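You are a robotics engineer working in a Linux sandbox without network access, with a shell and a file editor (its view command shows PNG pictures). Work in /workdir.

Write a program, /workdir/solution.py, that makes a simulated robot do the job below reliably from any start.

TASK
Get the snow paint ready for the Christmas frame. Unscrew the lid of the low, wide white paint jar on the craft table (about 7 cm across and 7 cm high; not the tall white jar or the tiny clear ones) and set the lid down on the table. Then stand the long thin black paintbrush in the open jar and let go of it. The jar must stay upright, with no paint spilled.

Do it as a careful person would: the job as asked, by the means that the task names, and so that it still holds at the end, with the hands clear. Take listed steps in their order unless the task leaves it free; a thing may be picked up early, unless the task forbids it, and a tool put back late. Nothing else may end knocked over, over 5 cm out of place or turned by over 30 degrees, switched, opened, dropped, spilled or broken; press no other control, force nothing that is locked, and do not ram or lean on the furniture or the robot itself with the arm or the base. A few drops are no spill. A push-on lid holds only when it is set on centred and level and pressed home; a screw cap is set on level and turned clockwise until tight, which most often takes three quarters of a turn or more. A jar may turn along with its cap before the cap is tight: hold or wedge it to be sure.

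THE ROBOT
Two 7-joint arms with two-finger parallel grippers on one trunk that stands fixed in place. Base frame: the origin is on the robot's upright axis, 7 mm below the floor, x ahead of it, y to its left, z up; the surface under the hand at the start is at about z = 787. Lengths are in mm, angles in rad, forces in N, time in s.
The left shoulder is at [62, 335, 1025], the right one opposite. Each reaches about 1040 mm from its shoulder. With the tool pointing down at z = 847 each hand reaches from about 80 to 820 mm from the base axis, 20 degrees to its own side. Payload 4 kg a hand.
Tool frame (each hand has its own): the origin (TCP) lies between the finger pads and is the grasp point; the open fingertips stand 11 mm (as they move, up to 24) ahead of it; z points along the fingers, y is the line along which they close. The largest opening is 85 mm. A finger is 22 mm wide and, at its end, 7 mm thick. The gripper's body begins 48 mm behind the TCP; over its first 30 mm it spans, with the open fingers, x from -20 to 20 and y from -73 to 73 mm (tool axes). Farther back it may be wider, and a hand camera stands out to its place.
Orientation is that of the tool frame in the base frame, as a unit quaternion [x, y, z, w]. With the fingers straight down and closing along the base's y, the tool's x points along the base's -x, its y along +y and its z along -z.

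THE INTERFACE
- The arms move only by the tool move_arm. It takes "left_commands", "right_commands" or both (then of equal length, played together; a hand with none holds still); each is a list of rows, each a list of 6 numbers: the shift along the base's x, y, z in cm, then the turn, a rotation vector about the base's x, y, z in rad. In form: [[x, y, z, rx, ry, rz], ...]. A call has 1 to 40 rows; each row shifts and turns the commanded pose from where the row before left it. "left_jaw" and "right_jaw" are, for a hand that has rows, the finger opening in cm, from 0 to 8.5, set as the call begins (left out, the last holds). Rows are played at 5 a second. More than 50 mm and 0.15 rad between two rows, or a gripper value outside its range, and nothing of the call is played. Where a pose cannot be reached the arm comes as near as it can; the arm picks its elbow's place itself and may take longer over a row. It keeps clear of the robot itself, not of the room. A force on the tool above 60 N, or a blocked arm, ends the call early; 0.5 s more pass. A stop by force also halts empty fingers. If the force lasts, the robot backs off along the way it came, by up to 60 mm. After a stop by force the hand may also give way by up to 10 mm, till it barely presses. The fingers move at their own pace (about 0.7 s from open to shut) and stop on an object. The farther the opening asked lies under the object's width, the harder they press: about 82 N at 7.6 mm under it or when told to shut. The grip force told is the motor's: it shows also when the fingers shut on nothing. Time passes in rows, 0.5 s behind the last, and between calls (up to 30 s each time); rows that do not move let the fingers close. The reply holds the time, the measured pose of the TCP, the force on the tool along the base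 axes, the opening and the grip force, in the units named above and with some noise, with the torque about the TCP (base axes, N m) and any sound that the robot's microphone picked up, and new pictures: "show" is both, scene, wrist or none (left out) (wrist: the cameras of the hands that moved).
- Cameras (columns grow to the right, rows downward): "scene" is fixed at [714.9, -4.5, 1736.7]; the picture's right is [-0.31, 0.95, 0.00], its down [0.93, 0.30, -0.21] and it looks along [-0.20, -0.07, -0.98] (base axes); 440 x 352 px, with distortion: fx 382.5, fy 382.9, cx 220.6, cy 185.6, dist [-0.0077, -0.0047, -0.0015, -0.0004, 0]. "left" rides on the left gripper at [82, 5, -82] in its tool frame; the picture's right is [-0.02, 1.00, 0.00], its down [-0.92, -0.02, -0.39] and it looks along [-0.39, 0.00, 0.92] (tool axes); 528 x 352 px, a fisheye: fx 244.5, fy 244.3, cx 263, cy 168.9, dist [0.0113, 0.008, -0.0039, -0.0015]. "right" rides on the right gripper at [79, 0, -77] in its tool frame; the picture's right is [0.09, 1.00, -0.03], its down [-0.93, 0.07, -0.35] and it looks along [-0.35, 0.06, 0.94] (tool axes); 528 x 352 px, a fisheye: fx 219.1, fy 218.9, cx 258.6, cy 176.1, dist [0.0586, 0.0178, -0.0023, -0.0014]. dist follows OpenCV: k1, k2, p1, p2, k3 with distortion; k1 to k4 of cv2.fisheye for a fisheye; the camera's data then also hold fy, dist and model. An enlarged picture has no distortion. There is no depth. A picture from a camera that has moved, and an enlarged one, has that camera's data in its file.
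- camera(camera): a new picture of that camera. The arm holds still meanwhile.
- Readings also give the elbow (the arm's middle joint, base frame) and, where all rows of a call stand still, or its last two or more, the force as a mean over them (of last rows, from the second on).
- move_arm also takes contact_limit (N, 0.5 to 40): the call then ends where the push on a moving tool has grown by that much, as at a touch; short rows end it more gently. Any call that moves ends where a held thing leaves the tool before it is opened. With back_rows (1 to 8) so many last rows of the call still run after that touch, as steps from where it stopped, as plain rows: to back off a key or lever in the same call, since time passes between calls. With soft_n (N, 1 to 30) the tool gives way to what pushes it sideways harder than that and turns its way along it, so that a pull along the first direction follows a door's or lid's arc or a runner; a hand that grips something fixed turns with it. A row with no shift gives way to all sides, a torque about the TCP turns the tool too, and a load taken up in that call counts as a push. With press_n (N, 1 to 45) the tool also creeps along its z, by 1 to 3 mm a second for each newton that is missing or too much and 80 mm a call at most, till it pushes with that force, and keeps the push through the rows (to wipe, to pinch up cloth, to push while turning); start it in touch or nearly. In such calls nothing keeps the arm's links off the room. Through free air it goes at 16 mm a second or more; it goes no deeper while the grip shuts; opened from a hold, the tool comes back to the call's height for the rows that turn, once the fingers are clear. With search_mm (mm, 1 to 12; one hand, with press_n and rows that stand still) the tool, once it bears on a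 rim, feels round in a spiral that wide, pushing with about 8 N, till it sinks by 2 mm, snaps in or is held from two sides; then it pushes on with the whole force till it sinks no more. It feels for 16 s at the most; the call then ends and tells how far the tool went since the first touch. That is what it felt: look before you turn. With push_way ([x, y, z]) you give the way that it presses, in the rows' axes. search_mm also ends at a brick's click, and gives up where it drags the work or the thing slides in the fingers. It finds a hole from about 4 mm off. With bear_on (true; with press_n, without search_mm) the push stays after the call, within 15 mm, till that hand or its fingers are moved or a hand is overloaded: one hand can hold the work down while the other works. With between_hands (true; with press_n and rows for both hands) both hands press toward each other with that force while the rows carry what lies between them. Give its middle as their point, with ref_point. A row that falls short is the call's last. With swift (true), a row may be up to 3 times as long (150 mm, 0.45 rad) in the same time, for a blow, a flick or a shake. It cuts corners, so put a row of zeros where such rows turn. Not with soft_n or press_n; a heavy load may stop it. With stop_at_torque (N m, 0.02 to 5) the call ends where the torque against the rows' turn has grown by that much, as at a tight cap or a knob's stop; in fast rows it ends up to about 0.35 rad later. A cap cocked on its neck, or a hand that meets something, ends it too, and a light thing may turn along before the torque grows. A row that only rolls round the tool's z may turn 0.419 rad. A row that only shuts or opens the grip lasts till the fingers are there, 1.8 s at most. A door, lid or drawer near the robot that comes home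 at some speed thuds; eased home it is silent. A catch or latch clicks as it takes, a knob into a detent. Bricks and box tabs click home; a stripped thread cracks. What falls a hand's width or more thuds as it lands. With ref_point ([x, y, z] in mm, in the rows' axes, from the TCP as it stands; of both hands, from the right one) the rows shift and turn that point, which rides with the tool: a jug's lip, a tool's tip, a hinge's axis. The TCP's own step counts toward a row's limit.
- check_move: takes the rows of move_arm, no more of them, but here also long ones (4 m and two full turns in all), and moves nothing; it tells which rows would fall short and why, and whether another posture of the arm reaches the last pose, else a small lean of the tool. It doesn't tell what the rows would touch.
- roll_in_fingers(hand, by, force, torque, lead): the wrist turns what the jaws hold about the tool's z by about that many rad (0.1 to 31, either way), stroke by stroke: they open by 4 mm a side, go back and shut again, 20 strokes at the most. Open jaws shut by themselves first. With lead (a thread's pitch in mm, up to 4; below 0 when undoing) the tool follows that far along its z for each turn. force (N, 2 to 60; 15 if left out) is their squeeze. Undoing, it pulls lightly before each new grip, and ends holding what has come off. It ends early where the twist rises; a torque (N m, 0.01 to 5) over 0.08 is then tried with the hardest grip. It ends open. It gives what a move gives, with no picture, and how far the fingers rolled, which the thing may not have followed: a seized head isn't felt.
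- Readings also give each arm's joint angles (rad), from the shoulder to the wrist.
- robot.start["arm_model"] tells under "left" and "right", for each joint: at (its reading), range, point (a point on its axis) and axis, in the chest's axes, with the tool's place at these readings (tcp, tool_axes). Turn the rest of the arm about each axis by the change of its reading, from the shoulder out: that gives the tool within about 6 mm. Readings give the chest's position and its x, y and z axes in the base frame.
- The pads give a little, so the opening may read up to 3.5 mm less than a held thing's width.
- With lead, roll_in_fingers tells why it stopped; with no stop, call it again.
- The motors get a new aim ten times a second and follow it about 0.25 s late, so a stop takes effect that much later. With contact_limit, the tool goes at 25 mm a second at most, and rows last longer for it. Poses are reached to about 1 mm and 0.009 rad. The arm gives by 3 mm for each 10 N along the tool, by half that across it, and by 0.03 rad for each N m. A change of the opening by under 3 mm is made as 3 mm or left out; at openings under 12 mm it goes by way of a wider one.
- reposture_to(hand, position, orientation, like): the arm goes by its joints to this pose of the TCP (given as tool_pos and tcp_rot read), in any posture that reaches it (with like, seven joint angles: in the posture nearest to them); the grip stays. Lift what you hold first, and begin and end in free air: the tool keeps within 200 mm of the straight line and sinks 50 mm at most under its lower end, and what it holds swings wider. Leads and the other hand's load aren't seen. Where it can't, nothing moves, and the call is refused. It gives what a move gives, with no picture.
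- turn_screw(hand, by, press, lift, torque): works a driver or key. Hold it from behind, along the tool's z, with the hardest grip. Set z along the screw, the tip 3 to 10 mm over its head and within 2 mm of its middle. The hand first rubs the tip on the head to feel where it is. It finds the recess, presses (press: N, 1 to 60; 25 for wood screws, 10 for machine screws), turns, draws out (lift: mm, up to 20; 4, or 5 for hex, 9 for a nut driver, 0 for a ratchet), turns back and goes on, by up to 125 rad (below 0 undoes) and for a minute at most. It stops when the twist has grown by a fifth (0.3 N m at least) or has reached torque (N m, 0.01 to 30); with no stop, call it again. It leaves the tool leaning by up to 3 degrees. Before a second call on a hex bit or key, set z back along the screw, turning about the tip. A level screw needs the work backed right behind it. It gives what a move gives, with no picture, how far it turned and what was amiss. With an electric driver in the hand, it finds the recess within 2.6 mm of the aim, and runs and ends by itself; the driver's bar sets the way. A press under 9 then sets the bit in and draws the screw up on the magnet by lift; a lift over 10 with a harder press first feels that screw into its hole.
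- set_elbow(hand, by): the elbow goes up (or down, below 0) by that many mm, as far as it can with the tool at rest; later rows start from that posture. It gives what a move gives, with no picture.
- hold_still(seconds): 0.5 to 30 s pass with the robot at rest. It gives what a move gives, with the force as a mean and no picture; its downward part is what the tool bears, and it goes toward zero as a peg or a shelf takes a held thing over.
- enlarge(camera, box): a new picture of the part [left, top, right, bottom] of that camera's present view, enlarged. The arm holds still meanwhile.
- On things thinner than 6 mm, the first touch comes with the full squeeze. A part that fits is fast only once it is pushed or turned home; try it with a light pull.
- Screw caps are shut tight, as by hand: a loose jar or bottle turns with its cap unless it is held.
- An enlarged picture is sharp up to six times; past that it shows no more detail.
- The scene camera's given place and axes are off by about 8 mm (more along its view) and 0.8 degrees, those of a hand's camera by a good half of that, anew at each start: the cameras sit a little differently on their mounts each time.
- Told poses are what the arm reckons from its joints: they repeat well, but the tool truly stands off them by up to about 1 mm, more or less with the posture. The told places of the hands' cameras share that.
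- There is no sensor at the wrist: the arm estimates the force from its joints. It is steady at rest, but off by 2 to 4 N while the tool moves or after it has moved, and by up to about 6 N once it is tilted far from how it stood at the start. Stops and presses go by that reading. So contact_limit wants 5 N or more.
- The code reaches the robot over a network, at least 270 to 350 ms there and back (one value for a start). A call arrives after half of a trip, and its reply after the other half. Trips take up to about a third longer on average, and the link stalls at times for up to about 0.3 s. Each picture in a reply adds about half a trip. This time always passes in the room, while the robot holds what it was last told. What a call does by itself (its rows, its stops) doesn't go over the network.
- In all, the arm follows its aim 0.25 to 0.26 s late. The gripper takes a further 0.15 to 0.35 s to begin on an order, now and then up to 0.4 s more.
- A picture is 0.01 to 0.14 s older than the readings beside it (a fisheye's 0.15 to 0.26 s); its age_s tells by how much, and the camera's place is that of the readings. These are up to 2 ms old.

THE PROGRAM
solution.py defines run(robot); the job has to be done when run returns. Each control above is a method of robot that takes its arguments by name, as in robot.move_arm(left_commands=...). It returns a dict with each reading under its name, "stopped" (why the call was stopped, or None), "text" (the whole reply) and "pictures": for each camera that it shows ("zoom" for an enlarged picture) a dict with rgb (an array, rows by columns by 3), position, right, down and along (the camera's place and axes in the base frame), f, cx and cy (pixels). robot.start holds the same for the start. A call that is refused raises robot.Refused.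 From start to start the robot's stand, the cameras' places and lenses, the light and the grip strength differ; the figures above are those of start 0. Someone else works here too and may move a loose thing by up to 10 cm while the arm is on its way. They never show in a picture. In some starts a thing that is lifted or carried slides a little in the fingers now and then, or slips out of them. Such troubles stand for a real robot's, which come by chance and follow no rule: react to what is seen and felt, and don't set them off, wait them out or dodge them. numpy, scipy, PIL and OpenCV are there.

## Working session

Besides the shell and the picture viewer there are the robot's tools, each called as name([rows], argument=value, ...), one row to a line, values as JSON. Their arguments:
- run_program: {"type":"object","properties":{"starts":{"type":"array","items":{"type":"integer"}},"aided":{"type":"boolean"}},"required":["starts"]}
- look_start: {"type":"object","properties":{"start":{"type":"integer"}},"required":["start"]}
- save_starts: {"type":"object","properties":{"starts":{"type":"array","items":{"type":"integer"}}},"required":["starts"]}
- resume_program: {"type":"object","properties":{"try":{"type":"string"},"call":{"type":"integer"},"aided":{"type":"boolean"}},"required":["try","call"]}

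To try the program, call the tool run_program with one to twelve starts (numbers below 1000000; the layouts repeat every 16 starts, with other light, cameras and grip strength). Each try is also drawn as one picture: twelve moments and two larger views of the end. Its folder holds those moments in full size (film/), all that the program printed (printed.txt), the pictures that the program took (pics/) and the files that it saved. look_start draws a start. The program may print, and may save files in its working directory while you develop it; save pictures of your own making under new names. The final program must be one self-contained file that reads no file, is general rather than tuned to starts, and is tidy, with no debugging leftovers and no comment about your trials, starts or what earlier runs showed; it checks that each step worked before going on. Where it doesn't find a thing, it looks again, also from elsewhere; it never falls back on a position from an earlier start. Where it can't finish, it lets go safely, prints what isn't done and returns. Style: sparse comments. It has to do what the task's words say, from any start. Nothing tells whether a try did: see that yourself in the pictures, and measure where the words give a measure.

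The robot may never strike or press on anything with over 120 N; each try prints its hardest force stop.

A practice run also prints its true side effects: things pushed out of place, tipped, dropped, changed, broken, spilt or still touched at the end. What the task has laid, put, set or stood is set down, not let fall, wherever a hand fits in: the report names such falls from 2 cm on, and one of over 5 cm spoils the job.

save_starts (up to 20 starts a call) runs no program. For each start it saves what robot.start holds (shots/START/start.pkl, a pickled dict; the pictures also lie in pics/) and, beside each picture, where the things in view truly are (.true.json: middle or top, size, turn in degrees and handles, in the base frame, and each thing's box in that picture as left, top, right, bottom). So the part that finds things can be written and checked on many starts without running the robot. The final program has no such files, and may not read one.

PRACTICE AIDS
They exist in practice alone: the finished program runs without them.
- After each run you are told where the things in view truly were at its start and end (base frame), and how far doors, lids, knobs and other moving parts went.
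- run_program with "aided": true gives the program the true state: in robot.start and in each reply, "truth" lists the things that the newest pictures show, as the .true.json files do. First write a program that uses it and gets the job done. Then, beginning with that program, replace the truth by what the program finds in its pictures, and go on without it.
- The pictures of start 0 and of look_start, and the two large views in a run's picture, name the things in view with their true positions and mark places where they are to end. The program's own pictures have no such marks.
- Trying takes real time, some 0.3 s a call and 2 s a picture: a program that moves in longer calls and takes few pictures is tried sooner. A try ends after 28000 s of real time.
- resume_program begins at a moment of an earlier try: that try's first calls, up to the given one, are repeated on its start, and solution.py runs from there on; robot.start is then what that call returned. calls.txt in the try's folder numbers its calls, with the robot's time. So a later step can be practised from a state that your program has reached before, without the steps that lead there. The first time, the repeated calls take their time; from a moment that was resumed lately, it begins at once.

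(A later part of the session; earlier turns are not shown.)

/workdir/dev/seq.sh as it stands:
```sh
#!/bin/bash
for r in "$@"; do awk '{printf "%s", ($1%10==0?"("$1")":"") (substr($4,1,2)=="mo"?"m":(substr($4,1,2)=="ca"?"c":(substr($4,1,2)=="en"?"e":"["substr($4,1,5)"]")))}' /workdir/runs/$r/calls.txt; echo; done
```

View /workdir/runs/056_start466144/film.png

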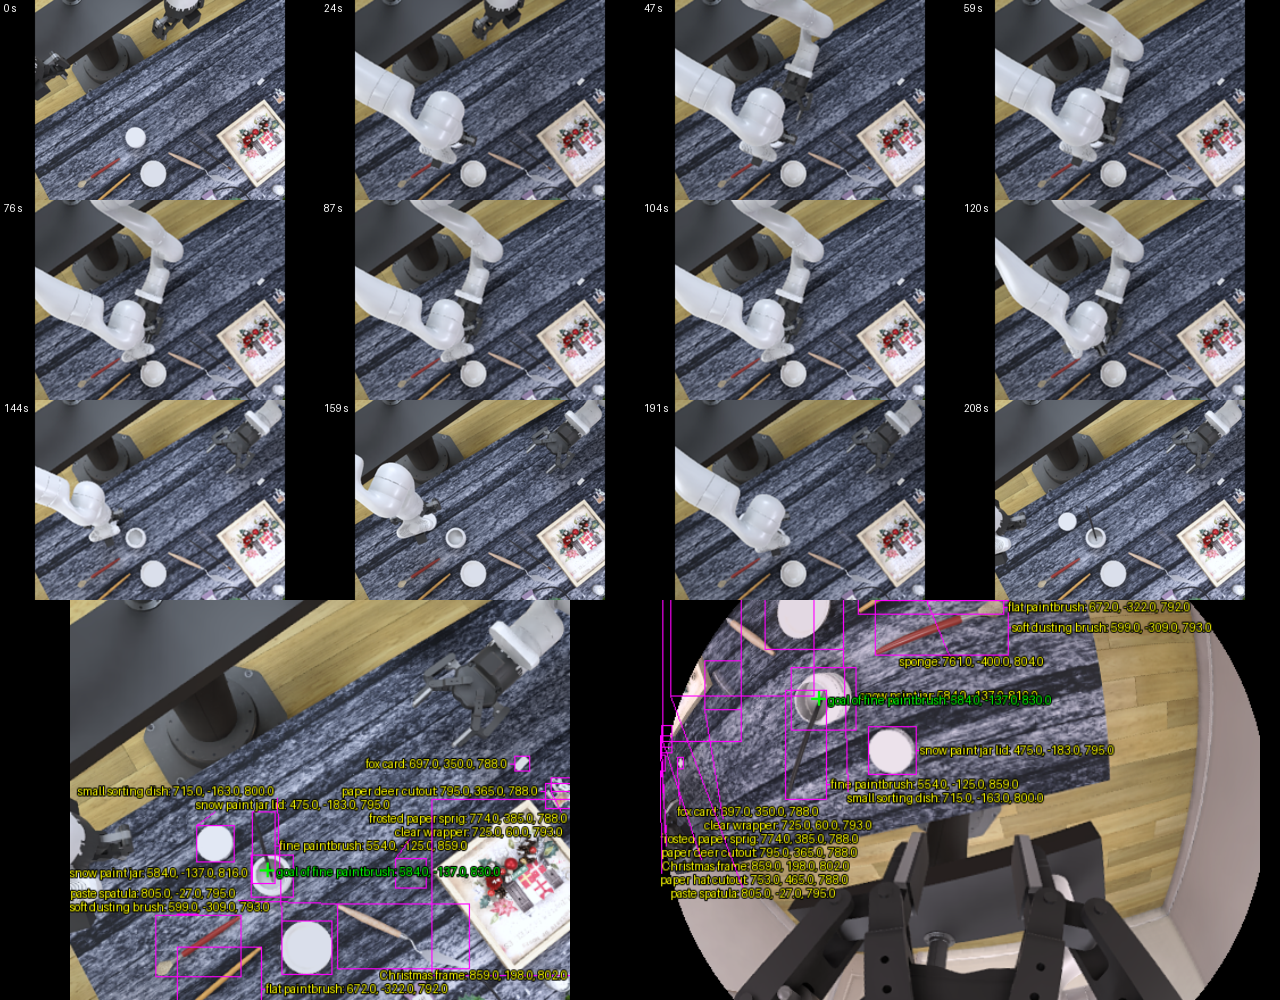

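```bash
cd /workdir && for s in 433117 411099 466144 521189 543207; do echo $s; dev/seq.sh 056_start$s; done; cat runs/056_start*/printed.txt | sort | uniq -c; head -5 runs/056_start466144/calls.txt
```

```text
433117
ccc[repos]m[repos]mcc(10)cecemmmcec(20)emccemmmmm(30)mmmmmmmmmm(40)mmmmmmmmmc(50)cmmmmmmmmc(60)ccce[check]mcemc(70)mmmmcmmmce(80)cecemmcece(90)mmmcececec(100)m
411099
ccc[repos]m[repos]mcc(10)cecemmmcec(20)emccemmmmm(30)mmmmmmmmmm(40)mmmmmmmmmm(50)mmmccmmmmm(60)mmmcccce[check]m(70)cemcmmmmcm(80)mmcececemm(90)cecemmmcec(100)ececm
466144
ccc[repos]m[repos]mcc(10)cecemmmcec(20)emcecemmmm(30)mmmmmmmmmm(40)mmmmmmmmmm(50)mmmmmmmmcc(60)mmmmmmmmcc(70)cce[check]mcemcm(80)mmmcmmmcec(90)ecemmcecem(100)mmcecececm
521189
ccc[repos]m[repos]mcc(10)cecemmmcec(20)emccemmmmm(30)mmmmmmmmmm(40)mmmmmmmmmc(50)cmmmmmmmmc(60)ccce[check]mcemc(70)emmmmcmmmc(80)ececemmcec(90)emmmcecece(100)cm
543207
ccc[repos]m[repos]mcc(10)cecemmmcec(20)emccemmmmm(30)mmmmmmmmmm(40)mmmmmmmmmm(50)mmmccmmmmm(60)mmmcccce[check]m(70)cemcmmmmcm(80)mmcececemm(90)cecemmmcec(100)ececm
     12 Done: the lid lies on the table and the brush stands in the jar.
1 0.9 s camera
2 1.4 s camera
3 1.9 s camera
4 24.3 s reposture_to
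5 25.4 s move_arm
```

run_program(starts=[554216,565225,576234,587243,598252,609261,620270,631279,642288,653297,664306,675315])

```text
start 554216: the program ran to its end; ended at 193 s after 100 calls; force stops 0; side effects: none; picture: runs/057_start554216/film.png
truly, at the start (base frame, mm): snow paint jar middle [640.0, -113.0, 814.0], turned -80.0 degrees; fine paintbrush middle [824.0, 65.0, 788.0], turned 22.0 degrees; snow paint jar lid middle [640.0, -113.0, 843.0], turned -80.0 degrees; clear wrapper middle [761.0, 87.0, 790.0], its own corners [[727.0, 92.0, 785.0], [734.0, 67.0, 785.0], [794.0, 90.0, 785.0], [790.0, 104.0, 786.0]], 72% lying open
truly, at the end (base frame, mm): snow paint jar middle [640.0, -113.0, 814.0], turned -79.0 degrees; fine paintbrush middle [609.0, -102.0, 857.0], turned -23.0 degrees; fox card middle [728.0, 418.0, 786.0], turned -56.0 degrees; clear wrapper middle [761.0, 87.0, 790.0], its own corners [[727.0, 92.0, 785.0], [734.0, 67.0, 785.0], [794.0, 90.0, 785.0], [790.0, 104.0, 786.0]], 72% lying open; frosted paper sprig middle [783.0, 416.0, 785.0], turned 45.0 degrees; paper deer cutout middle [805.0, 397.0, 786.0], turned 23.0 degrees; Christmas frame middle [884.0, 236.0, 800.0], turned -87.0 degrees; snow paint jar lid middle [533.0, -161.0, 793.0], turned -38.0 degrees; paper hat cutout middle [756.0, 493.0, 786.0], turned 101.0 degrees; paper baubles cutout middle [806.0, 472.0, 787.0], turned -131.0 degrees; paper leaf sprig middle [867.0, 407.0, 786.0], turned -69.0 degrees; soft dusting brush middle [650.0, -295.0, 791.0], turned -101.0 degrees; plywood sledge shape middle [791.0, 507.0, 788.0], turned 69.0 degrees; paper snowball cutout middle [825.0, 484.0, 786.0], turned 11.0 degrees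; paper poinsettia middle [794.0, 510.0, 785.0], turned 62.0 degrees; snow flake jar lid middle [885.0, 419.0, 792.0], turned -149.0 degrees
Done: the lid lies on the table and the brush stands in the jar.

start 565225: the program ran to its end; ended at 196 s after 100 calls; force stops 0; side effects: none; picture: runs/057_start565225/film.png
truly, at the start (base frame, mm): snow paint jar middle [640.0, -107.0, 800.0], turned -77.0 degrees; fine paintbrush middle [793.0, 138.0, 775.0], turned 29.0 degrees; snow paint jar lid middle [640.0, -107.0, 830.0], turned -77.0 degrees
truly, at the end (base frame, mm): snow paint jar middle [641.0, -108.0, 800.0], turned -78.0 degrees; fine paintbrush middle [610.0, -97.0, 843.0], turned -21.0 degrees; clear wrapper middle [727.0, 153.0, 777.0], its own corners [[693.0, 153.0, 772.0], [703.0, 130.0, 772.0], [759.0, 159.0, 772.0], [754.0, 173.0, 772.0]], 72% lying open; fox card middle [643.0, 421.0, 772.0], turned -78.0 degrees; Christmas frame middle [832.0, 315.0, 786.0], turned -80.0 degrees; paper deer cutout middle [735.0, 466.0, 772.0], turned 29.0 degrees; frosted paper sprig middle [711.0, 482.0, 772.0], turned 51.0 degrees; paste spatula middle [823.0, 84.0, 779.0], turned -141.0 degrees; snow paint jar lid middle [531.0, -153.0, 779.0], turned -37.0 degrees; paper leaf sprig middle [795.0, 483.0, 772.0], turned -63.0 degrees; paper leaf middle [757.0, 513.0, 772.0], turned -30.0 degrees; paper hat cutout middle [675.0, 556.0, 772.0], turned 107.0 degrees; paper baubles cutout middle [727.0, 541.0, 773.0], turned -125.0 degrees; snow flake jar lid middle [812.0, 497.0, 778.0], turned -142.0 degrees; paper snowball cutout middle [745.0, 554.0, 772.0], turned 17.0 degrees; word tag middle [865.0, 464.0, 772.0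], turned -173.0 degrees
Done: the lid lies on the table and the brush stands in the jar.

start 576234: the program ran to its end; ended at 233 s after 128 calls; force stops 0; side effects: none; picture: runs/057_start576234/film.png
truly, at the start (base frame, mm): snow paint jar middle [660.0, -124.0, 799.0], turned -94.0 degrees; fine paintbrush middle [852.0, 82.0, 773.0], turned 18.0 degrees; snow paint jar lid middle [660.0, -124.0, 829.0], turned -94.0 degrees; soft dusting brush middle [676.0, -314.0, 776.0], turned -71.0 degrees; flat paintbrush middle [771.0, -211.0, 775.0], turned -144.0 degrees; sponge middle [776.0, -378.0, 786.0]
truly, at the end (base frame, mm): snow paint jar middle [660.0, -124.0, 799.0], turned -94.0 degrees; fine paintbrush middle [629.0, -113.0, 842.0], turned -23.0 degrees; clear wrapper middle [790.0, 108.0, 776.0], its own corners [[756.0, 115.0, 770.0], [762.0, 90.0, 770.0], [823.0, 108.0, 770.0], [820.0, 123.0, 771.0]], 72% lying open; snow paint jar lid middle [550.0, -168.0, 778.0], turned -52.0 degrees; paper deer cutout middle [855.0, 414.0, 771.0], turned 19.0 degrees; frosted paper sprig middle [834.0, 434.0, 770.0], turned 41.0 degrees; Christmas frame middle [922.0, 248.0, 785.0], turned -91.0 degrees; fox card middle [802.0, 475.0, 771.0], turned -24.0 degrees; paste spatula middle [872.0, 23.0, 777.0], turned -151.0 degrees; soft dusting brush middle [676.0, -314.0, 776.0], turned -71.0 degrees; small sorting dish middle [801.0, -104.0, 783.0], turned -109.0 degrees; sponge middle [776.0, -378.0, 786.0]; flat paintbrush middle [771.0, -211.0, 775.0], turned -144.0 degrees
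Done: the lid lies on the table and the brush stands in the jar.

start 587243: the program ran to its end; ended at 200 s after 100 calls; force stops 0; side effects: none; picture: runs/057_start587243/film.png
truly, at the start (base frame, mm): snow paint jar middle [585.0, -64.0, 809.0], turned -90.0 degrees; fine paintbrush middle [752.0, 160.0, 784.0], turned 26.0 degrees; snow paint jar lid middle [585.0, -64.0, 839.0], turned -90.0 degrees; soft dusting brush middle [611.0, -225.0, 786.0], turned -55.0 degrees; flat paintbrush middle [665.0, -216.0, 785.0], turned -58.0 degrees; clear wrapper middle [688.0, 178.0, 786.0], its own corners [[654.0, 181.0, 781.0], [662.0, 157.0, 781.0], [720.0, 183.0, 781.0], [715.0, 197.0, 781.0]], 72% lying open; small sorting dish middle [750.0, -98.0, 794.0], turned -125.0 degrees; sponge middle [796.0, -308.0, 797.0]; paste spatula middle [780.0, 105.0, 788.0], turned -144.0 degrees
truly, at the end (base frame, mm): snow paint jar middle [585.0, -64.0, 809.0], turned -90.0 degrees; fine paintbrush middle [554.0, -55.0, 852.0], turned -16.0 degrees; clear wrapper middle [688.0, 178.0, 786.0], its own corners [[654.0, 181.0, 781.0], [662.0, 157.0, 781.0], [720.0, 183.0, 781.0], [715.0, 197.0, 781.0]], 72% lying open; fox card middle [633.0, 476.0, 782.0], turned -69.0 degrees; Christmas frame middle [800.0, 335.0, 795.0], turned -83.0 degrees; paper deer cutout middle [712.0, 491.0, 782.0], turned 26.0 degrees; snow paint jar lid middle [483.0, -119.0, 789.0], turned -45.0 degrees; paste spatula middle [780.0, 105.0, 788.0], turned -144.0 degrees; soft dusting brush middle [611.0, -225.0, 786.0], turned -55.0 degrees; flat paintbrush middle [665.0, -216.0, 785.0], turned -58.0 degrees; holly leaf middle [925.0, 153.0, 783.0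], turned -87.0 degrees; snow flake jar middle [963.0, 299.0, 801.0], turned -87.0 degrees; sponge middle [796.0, -308.0, 797.0]; small pine cone middle [939.0, 120.0, 790.0], turned -87.0 degrees; small sorting dish middle [750.0, -98.0, 794.0], turned -125.0 degrees; craft glue tube middle [923.0, 89.0, 790.0], turned 94.0 degrees
Done: the lid lies on the table and the brush stands in the jar.

start 598252: the program ran to its end; ended at 192 s after 100 calls; force stops 0; side effects: none; picture: runs/057_start598252/film.png
truly, at the start (base frame, mm): snow paint jar middle [613.0, -146.0, 800.0], turned -111.0 degrees; fine paintbrush middle [803.0, 17.0, 775.0], turned 18.0 degrees; snow paint jar lid middle [613.0, -146.0, 830.0], turned -111.0 degrees; clear wrapper middle [741.0, 43.0, 777.0], its own corners [[707.0, 50.0, 772.0], [713.0, 25.0, 772.0], [774.0, 44.0, 772.0], [771.0, 58.0, 772.0]], 72% lying open
truly, at the end (base frame, mm): snow paint jar middle [613.0, -145.0, 800.0], turned -109.0 degrees; fine paintbrush middle [584.0, -132.0, 844.0], turned -24.0 degrees; fox card middle [717.0, 381.0, 773.0], turned -7.0 degrees; clear wrapper middle [741.0, 43.0, 777.0], its own corners [[707.0, 50.0, 772.0], [713.0, 25.0, 772.0], [774.0, 44.0, 772.0], [771.0, 58.0, 772.0]], 72% lying open; snow paint jar lid middle [501.0, -187.0, 780.0], turned -65.0 degrees; frosted paper sprig middle [785.0, 370.0, 772.0], turned 41.0 degrees; paper deer cutout middle [807.0, 350.0, 773.0], turned 19.0 degrees; Christmas frame middle [873.0, 183.0, 786.0], turned -91.0 degrees; paper hat cutout middle [763.0, 449.0, 773.0], turned 97.0 degrees; paper baubles cutout middle [812.0, 424.0, 773.0], turned -135.0 degrees; soft dusting brush middle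 [665.0, -385.0, 777.0], turned -89.0 degrees; paste spatula middle [823.0, -42.0, 779.0], turned -151.0 degrees; flat paintbrush middle [716.0, -286.0, 776.0], turned -55.0 degrees; foam tape roll middle [793.0, 528.0, 776.0], turned -95.0 degrees; small sorting dish middle [722.0, -167.0, 784.0], turned -67.0 degrees; sponge middle [782.0, -478.0, 788.0]
Done: the lid lies on the table and the brush stands in the jar.

start 609261: the program ran to its end; ended at 196 s after 100 calls; force stops 0; side effects: none; picture: runs/057_start609261/film.png
truly, at the start (base frame, mm): snow paint jar middle [562.0, -90.0, 814.0], turned -87.0 degrees; fine paintbrush middle [764.0, 95.0, 789.0], turned 21.0 degrees; snow paint jar lid middle [562.0, -90.0, 844.0], turned -87.0 degrees; soft dusting brush middle [605.0, -251.0, 791.0], turned -104.0 degrees; clear wrapper middle [701.0, 118.0, 791.0], its own corners [[667.0, 123.0, 786.0], [674.0, 99.0, 786.0], [734.0, 120.0, 786.0], [730.0, 135.0, 787.0]], 72% lying open
truly, at the end (base frame, mm): snow paint jar middle [564.0, -91.0, 814.0], turned -87.0 degrees; fine paintbrush middle [532.0, -83.0, 858.0], turned -16.0 degrees; fox card middle [673.0, 379.0, 787.0], turned -90.0 degrees; clear wrapper middle [701.0, 118.0, 791.0], its own corners [[667.0, 123.0, 786.0], [674.0, 99.0, 786.0], [734.0, 120.0, 786.0], [730.0, 135.0, 787.0]], 72% lying open; snow paint jar lid middle [460.0, -151.0, 794.0], turned -37.0 degrees; soft dusting brush middle [605.0, -251.0, 791.0], turned -104.0 degrees; Christmas frame middle [826.0, 265.0, 800.0], turned -88.0 degrees; paste spatula middle [787.0, 37.0, 793.0], turned -148.0 degrees; flat paintbrush middle [686.0, -209.0, 791.0], turned -81.0 degrees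; sponge middle [729.0, -373.0, 802.0]
Done: the lid lies on the table and the brush stands in the jar.

start 620270: the program ran to its end; ended at 191 s after 100 calls; force stops 0; side effects: none; picture: runs/057_start620270/film.png
truly, at the start (base frame, mm): snow paint jar middle [621.0, -170.0, 804.0], turned -88.0 degrees; fine paintbrush middle [803.0, 22.0, 779.0], turned 19.0 degrees; snow paint jar lid middle [621.0, -170.0, 834.0], turned -88.0 degrees; soft dusting brush middle [624.0, -372.0, 781.0], turned -88.0 degrees; flat paintbrush middle [714.0, -349.0, 780.0], turned -97.0 degrees; clear wrapper middle [741.0, 47.0, 781.0], its own corners [[707.0, 53.0, 776.0], [713.0, 29.0, 776.0], [774.0, 48.0, 776.0], [770.0, 63.0, 776.0]], 72% lying open
truly, at the end (base frame, mm): snow paint jar middle [620.0, -170.0, 804.0], turned -87.0 degrees; fine paintbrush middle [589.0, -155.0, 848.0], turned -26.0 degrees; clear wrapper middle [741.0, 47.0, 781.0], its own corners [[707.0, 53.0, 776.0], [713.0, 29.0, 776.0], [774.0, 48.0, 776.0], [770.0, 63.0, 776.0]], 72% lying open; snow paint jar lid middle [507.0, -205.0, 784.0], turned -47.0 degrees; fox card middle [736.0, 403.0, 776.0], turned 102.0 degrees; frosted paper sprig middle [779.0, 374.0, 776.0], turned 42.0 degrees; paper deer cutout middle [801.0, 354.0, 777.0], turned 20.0 degrees; Christmas frame middle [871.0, 189.0, 790.0], turned -90.0 degrees; paper leaf middle [833.0, 371.0, 776.0], turned -133.0 degrees; soft dusting brush middle [624.0, -372.0, 781.0], turned -88.0 degrees; paper hat cutout middle [756.0, 453.0, 777.0], turned 98.0 degrees; paper leaf middle [830.0, 397.0, 777.0], turned -39.0 degrees; paste spatula middle [824.0, -36.0, 783.0], turned -150.0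 degrees; paper baubles cutout middle [805.0, 429.0, 777.0], turned -134.0 degrees; paper leaf sprig middle [862.0, 361.0, 776.0], turned -72.0 degrees; snow flake jar lid middle [882.0, 372.0, 782.0], turned -152.0 degrees
Done: the lid lies on the table and the brush stands in the jar.

start 631279: the program ran to its end; ended at 187 s after 100 calls; force stops 0; side effects: none; picture: runs/057_start631279/film.png
truly, at the start (base frame, mm): snow paint jar middle [598.0, -105.0, 814.0], turned -111.0 degrees; fine paintbrush middle [778.0, 113.0, 789.0], turned 21.0 degrees; snow paint jar lid middle [598.0, -105.0, 844.0], turned -111.0 degrees; soft dusting brush middle [589.0, -228.0, 791.0], turned -127.0 degrees; clear wrapper middle [716.0, 136.0, 791.0], its own corners [[682.0, 141.0, 786.0], [688.0, 117.0, 786.0], [748.0, 138.0, 786.0], [745.0, 153.0, 786.0]], 72% lying open; flat paintbrush middle [676.0, -235.0, 790.0], turned -84.0 degrees; paste spatula middle [802.0, 55.0, 793.0], turned -149.0 degrees
truly, at the end (base frame, mm): snow paint jar middle [598.0, -106.0, 814.0], turned -111.0 degrees; fine paintbrush middle [567.0, -95.0, 857.0], turned -20.0 degrees; clear wrapper middle [716.0, 136.0, 791.0], its own corners [[682.0, 141.0, 786.0], [688.0, 117.0, 786.0], [748.0, 138.0, 786.0], [745.0, 153.0, 786.0]], 72% lying open; snow paint jar lid middle [490.0, -153.0, 793.0], turned -69.0 degrees; Christmas frame middle [841.0, 283.0, 800.0], turned -88.0 degrees; paper deer cutout middle [766.0, 445.0, 786.0], turned 21.0 degrees; soft dusting brush middle [589.0, -228.0, 791.0], turned -127.0 degrees; paste spatula middle [802.0, 55.0, 793.0], turned -149.0 degrees; flat paintbrush middle [676.0, -235.0, 790.0], turned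 -84.0 degrees; sponge middle [772.0, -335.0, 802.0]; small sorting dish middle [798.0, -88.0, 798.0], turned -122.0 degrees; holly leaf middle [949.0, 91.0, 788.0], turned -92.0 degrees; black star charm middle [993.0, 308.0, 788.0], turned 96.0 degrees; snow flake jar middle [1000.0, 233.0, 805.0], turned -92.0 degrees
Done: the lid lies on the table and the brush stands in the jar.

start 642288: the program ran to its end; ended at 192 s after 100 calls; force stops 0; side effects: none; picture: runs/057_start642288/film.png
truly, at the start (base frame, mm): snow paint jar middle [584.0, -137.0, 816.0], turned -105.0 degrees; fine paintbrush middle [786.0, 32.0, 791.0], turned 17.0 degrees; snow paint jar lid middle [584.0, -137.0, 846.0], turned -105.0 degrees; soft dusting brush middle [599.0, -309.0, 793.0], turned -94.0 degrees; flat paintbrush middle [672.0, -322.0, 792.0], turned -87.0 degrees; clear wrapper middle [725.0, 60.0, 793.0], its own corners [[691.0, 67.0, 788.0], [696.0, 42.0, 788.0], [757.0, 59.0, 788.0], [755.0, 74.0, 788.0]], 72% lying open; small sorting dish middle [715.0, -163.0, 800.0], turned -78.0 degrees
truly, at the end (base frame, mm): snow paint jar middle [584.0, -137.0, 816.0], turned -106.0 degrees; fine paintbrush middle [554.0, -126.0, 859.0], turned -22.0 degrees; fox card middle [697.0, 350.0, 788.0], turned -83.0 degrees; clear wrapper middle [725.0, 60.0, 793.0], its own corners [[691.0, 67.0, 788.0], [696.0, 42.0, 788.0], [757.0, 59.0, 788.0], [755.0, 74.0, 788.0]], 72% lying open; snow paint jar lid middle [472.0, -182.0, 795.0], turned -61.0 degrees; frosted paper sprig middle [774.0, 385.0, 788.0], turned 40.0 degrees; soft dusting brush middle [599.0, -309.0, 793.0], turned -94.0 degrees; paper deer cutout middle [795.0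, 365.0, 788.0], turned 18.0 degrees; Christmas frame middle [859.0, 198.0, 802.0], turned -92.0 degrees; paper hat cutout middle [753.0, 465.0, 788.0], turned 96.0 degrees; flat paintbrush middle [672.0, -322.0, 792.0], turned -87.0 degrees; paper baubles cutout middle [802.0, 440.0, 789.0], turned -136.0 degrees; paper leaf sprig middle [856.0, 369.0, 788.0], turned -74.0 degrees; plywood sledge shape middle [789.0, 476.0, 790.0], turned 64.0 degrees; paste spatula middle [805.0, -27.0, 795.0], turned -152.0 degrees; paper poinsettia middle [793.0, 478.0, 788.0], turned 57.0 degrees
Done: the lid lies on the table and the brush stands in the jar.

start 653297: the program ran to its end; ended at 189 s after 100 calls; force stops 0; side effects: none; picture: runs/057_start653297/film.png
truly, at the start (base frame, mm): snow paint jar middle [565.0, -51.0, 799.0], turned -100.0 degrees; fine paintbrush middle [749.0, 135.0, 774.0], turned 25.0 degrees; snow paint jar lid middle [565.0, -51.0, 829.0], turned -100.0 degrees; soft dusting brush middle [587.0, -210.0, 776.0], turned -79.0 degrees; clear wrapper middle [685.0, 154.0, 776.0], its own corners [[651.0, 157.0, 771.0], [660.0, 133.0, 771.0], [718.0, 158.0, 771.0], [713.0, 173.0, 771.0]], 72% lying open; flat paintbrush middle [650.0, -226.0, 775.0], turned -88.0 degrees
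truly, at the end (base frame, mm): snow paint jar middle [566.0, -50.0, 799.0], turned -99.0 degrees; fine paintbrush middle [535.0, -42.0, 842.0], turned -15.0 degrees; fox card middle [599.0, 470.0, 771.0], turned -4.0 degrees; clear wrapper middle [685.0, 154.0, 776.0], its own corners [[651.0, 157.0, 771.0], [660.0, 133.0, 771.0], [718.0, 158.0, 771.0], [713.0, 173.0, 771.0]], 72% lying open; frosted paper sprig middle [690.0, 484.0, 771.0], turned 48.0 degrees; paper deer cutout middle [714.0, 466.0, 771.0], turned 26.0 degrees; Christmas frame middle [800.0, 309.0, 785.0], turned -84.0 degrees; paper leaf middle [744.0, 485.0, 771.0], turned -127.0 degrees; paper hat cutout middle [659.0, 560.0, 771.0], turned 104.0 degrees; soft dusting brush middle [587.0, -210.0, 776.0], turned -79.0 degrees; paper leaf middle [738.0, 512.0, 771.0], turned -33.0 degrees; paper baubles cutout middle [711.0, 541.0, 772.0], turned -128.0 degrees; paper leaf sprig middle [774.0, 479.0, 771.0], turned -66.0 degrees; snow paint jar lid middle [457.0, -109.0, 778.0], turned -52.0 degrees; paper leaf middle [740.0, 527.0, 771.0], turned -81.0 degrees; plywood sledge shape middle [694.0, 575.0, 773.0], turned 72.0 degrees
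Done: the lid lies on the table and the brush stands in the jar.

start 664306: the program ran to its end; ended at 191 s after 100 calls; force stops 0; side effects: none; picture: runs/057_start664306/film.png
truly, at the start (base frame, mm): snow paint jar middle [545.0, -193.0, 803.0], turned -97.0 degrees; fine paintbrush middle [755.0, -8.0, 778.0], turned 17.0 degrees; soft dusting brush middle [543.0, -357.0, 780.0], turned -73.0 degrees; snow paint jar lid middle [545.0, -193.0, 833.0], turned -97.0 degrees; flat paintbrush middle [630.0, -348.0, 779.0], turned -87.0 degrees; sponge middle [729.0, -427.0, 791.0]; small sorting dish middle [754.0, -293.0, 787.0], turned -36.0 degrees
truly, at the end (base frame, mm): snow paint jar middle [544.0, -193.0, 803.0], turned -97.0 degrees; fine paintbrush middle [514.0, -180.0, 846.0], turned -25.0 degrees; fox card middle [681.0, 330.0, 775.0], turned 117.0 degrees; snow paint jar lid middle [436.0, -232.0, 783.0], turned -57.0 degrees; clear wrapper middle [693.0, 20.0, 780.0], its own corners [[660.0, 27.0, 775.0], [665.0, 2.0, 775.0], [726.0, 19.0, 775.0], [723.0, 34.0, 775.0]], 72% lying open; soft dusting brush middle [543.0, -357.0, 780.0], turned -73.0 degrees; frosted paper sprig middle [742.0, 346.0, 775.0], turned 40.0 degrees; paper deer cutout middle [763.0, 325.0, 776.0], turned 18.0 degrees; flat paintbrush middle [630.0, -348.0, 779.0], turned -87.0 degrees; Christmas frame middle [828.0, 158.0, 789.0], turned -92.0 degrees; paper hat cutout middle [721.0, 425.0, 776.0], turned 96.0 degrees; paste spatula middle [774.0, -67.0, 782.0], turned -152.0 degrees; paper baubles cutout middle [770.0, 400.0, 776.0], turned -136.0 degrees; paper leaf sprig middle [825.0, 329.0, 775.0], turned -74.0 degrees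; plywood sledge shape middle [758.0, 436.0, 777.0], turned 64.0 degrees; paper poinsettia middle [761.0, 439.0, 775.0], turned 57.0 degrees
Done: the lid lies on the table and the brush stands in the jar.

start 675315: the program ran to its end; ended at 188 s after 100 calls; force stops 0; side effects: none; picture: runs/057_start675315/film.png
truly, at the start (base frame, mm): snow paint jar middle [601.0, -104.0, 813.0], turned -113.0 degrees; fine paintbrush middle [795.0, 68.0, 788.0], turned 17.0 degrees; snow paint jar lid middle [601.0, -104.0, 843.0], turned -113.0 degrees; soft dusting brush middle [592.0, -293.0, 790.0], turned -49.0 degrees; flat paintbrush middle [680.0, -264.0, 789.0], turned -81.0 degrees; small sorting dish middle [764.0, -190.0, 798.0], turned -111.0 degrees; sponge middle [775.0, -370.0, 801.0]; clear wrapper middle [734.0, 95.0, 790.0], its own corners [[700.0, 102.0, 785.0], [706.0, 78.0, 785.0], [767.0, 95.0, 785.0], [764.0, 110.0, 785.0]], 72% lying open
truly, at the end (base frame, mm): snow paint jar middle [601.0, -104.0, 813.0], turned -113.0 degrees; fine paintbrush middle [570.0, -93.0, 856.0], turned -19.0 degrees; fox card middle [699.0, 423.0, 785.0], turned -41.0 degrees; clear wrapper middle [734.0, 95.0, 790.0], its own corners [[700.0, 102.0, 785.0], [706.0, 78.0, 785.0], [767.0, 95.0, 785.0], [764.0, 110.0, 785.0]], 72% lying open; frosted paper sprig middle [782.0, 421.0, 785.0], turned 40.0 degrees; paper deer cutout middle [803.0, 401.0, 786.0], turned 18.0 degrees; snow paint jar lid middle [494.0, -152.0, 793.0], turned -72.0 degrees; soft dusting brush middle [592.0, -293.0, 790.0], turned -49.0 degrees; Christmas frame middle [868.0, 234.0, 799.0], turned -92.0 degrees; flat paintbrush middle [680.0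, -264.0, 789.0], turned -81.0 degrees; paste spatula middle [815.0, 9.0, 792.0], turned -152.0 degrees; sponge middle [775.0, -370.0, 801.0]; small sorting dish middle [764.0, -190.0, 798.0], turned -111.0 degrees
Done: the lid lies on the table and the brush stands in the jar.
```

```bash
cd /workdir && dev/seq.sh 057_start554216 057_start576234; cat runs/057_start576234/printed.txt; ls runs/057_start576234/pics | grep png | tr '\n' ' '; cat dev/mont.py
```

```text
ccc[repos]m[repos]mcc(10)cecemmmcec(20)emccemmmmm(30)mmmmmmmmmm(40)mmmmmmmmmc(50)cmmmmmmmmc(60)ccce[check]mcemc(70)mmmmcmmmce(80)cecemmcece(90)mmmcececec(100)m
ccc[repos]m[repos]mcc(10)cecemmmcec(20)emccemmmmm(30)mmmmmmmmmm(40)mmmmmmmmmc(50)cmmmmmmmmc(60)ccce[check]mcemc(70)mmmmcmmmce(80)cecemmcece(90)mmmcececec(100)mmmmmmcece(110)cemmcecemm(120)mcecececm
Done: the lid lies on the table and the brush stands in the jar.
000_left.png 000_right.png 000_scene.png 001_scene.png 002_left.png 003_right.png 010_left.png 011_right.png 012_left.png 013_zoom.png 015_right.png 016_zoom.png 021_left.png 022_zoom.png 023_right.png 024_zoom.png 027_left.png 028_right.png 029_zoom.png 062_left.png 063_right.png 075_scene.png 076_left.png 077_right.png 078_scene.png 079_zoom.png 082_right.png 083_zoom.png 085_right.png 092_right.png 097_left.png 098_zoom.png 099_right.png 100_zoom.png 101_left.png 102_zoom.png 106_left.png 107_zoom.png 108_right.png 109_zoom.png 113_left.png 114_zoom.png 115_right.png 116_zoom.png 118_left.png 119_zoom.png 120_right.png 128_left.png 129_zoom.png 130_right.png 131_zoom.png 132_left.png 133_zoom.png 137_left.png 138_zoom.png 139_right.png 140_zoom.png 144_left.png 145_zoom.png 147_right.png 148_zoom.png 149_left.png 150_zoom.png 151_right.png import sys,glob
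from PIL import Image, ImageDraw
d=f'/workdir/runs/{sys.argv[1]}/pics/'
ns=sys.argv[2].split(',')
S=380; C=4
im=Image.new('RGB',(C*S,(len(ns)+C-1)//C*S))
for i,n in enumerate(ns):
    f=glob.glob(d+'%03d_*.png'%int(n))[0]
    p=Image.open(f).convert('RGB')
    if p.width>p.height: p=p.crop(((p.width-p.height)//2,0,(p.width+p.height)//2,p.height))
    p=p.resize((S,S)); ImageDraw.Draw(p).text((4,4),f.split('/')[-1],fill=(255,255,0)); im.paste(p,(i%C*S,i//C*S))
im.save('/workdir/v/m.png')
```

View /workdir/runs/057_start576234/film.png

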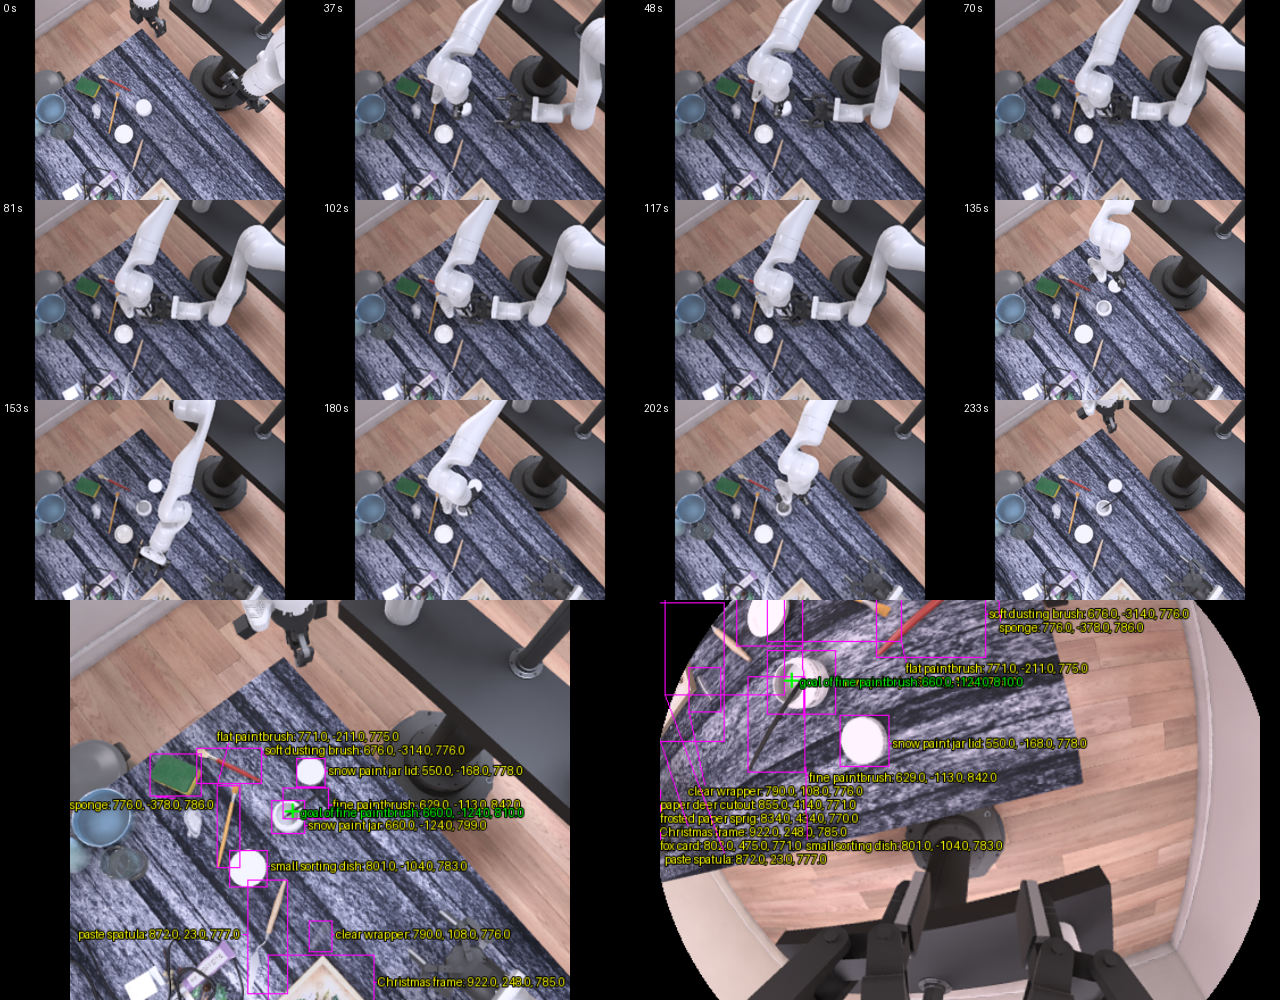

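```bash
cd /workdir && python3 dev/mont.py 057_start576234 102,107,109,114,119,120,129,133,138,145,150,151; sed -n 80,128p runs/057_start576234/calls.txt | tr '\n' ';'
```

```text
80 170.9 s camera;81 171.5 s enlarge;82 172.4 s camera;83 173.0 s enlarge;84 177.7 s move_arm;85 180.3 s move_arm;86 180.7 s camera;87 181.3 s enlarge;88 181.8 s camera;89 182.3 s enlarge;90 184.3 s move_arm;91 185.9 s move_arm;92 188.0 s move_arm;93 188.4 s camera;94 189.0 s enlarge;95 189.5 s camera;96 190.0 s enlarge;97 191.0 s camera;98 191.6 s enlarge;99 192.2 s camera;100 194.1 s move_arm;101 198.3 s move_arm;102 200.0 s move_arm;103 202.3 s move_arm;104 203.8 s move_arm;105 205.8 s move_arm;106 206.2 s camera;107 206.8 s enlarge;108 207.3 s camera;109 207.8 s enlarge;110 208.7 s camera;111 209.3 s enlarge;112 214.3 s move_arm;113 216.9 s move_arm;114 217.3 s camera;115 217.9 s enlarge;116 218.4 s camera;117 219.0 s enlarge;118 221.0 s move_arm;119 222.6 s move_arm;120 224.7 s move_arm;121 225.1 s camera;122 225.7 s enlarge;123 226.2 s camera;124 226.8 s enlarge;125 227.7 s camera;126 228.3 s enlarge;127 229.0 s camera;128 232.9 s move_arm;
```

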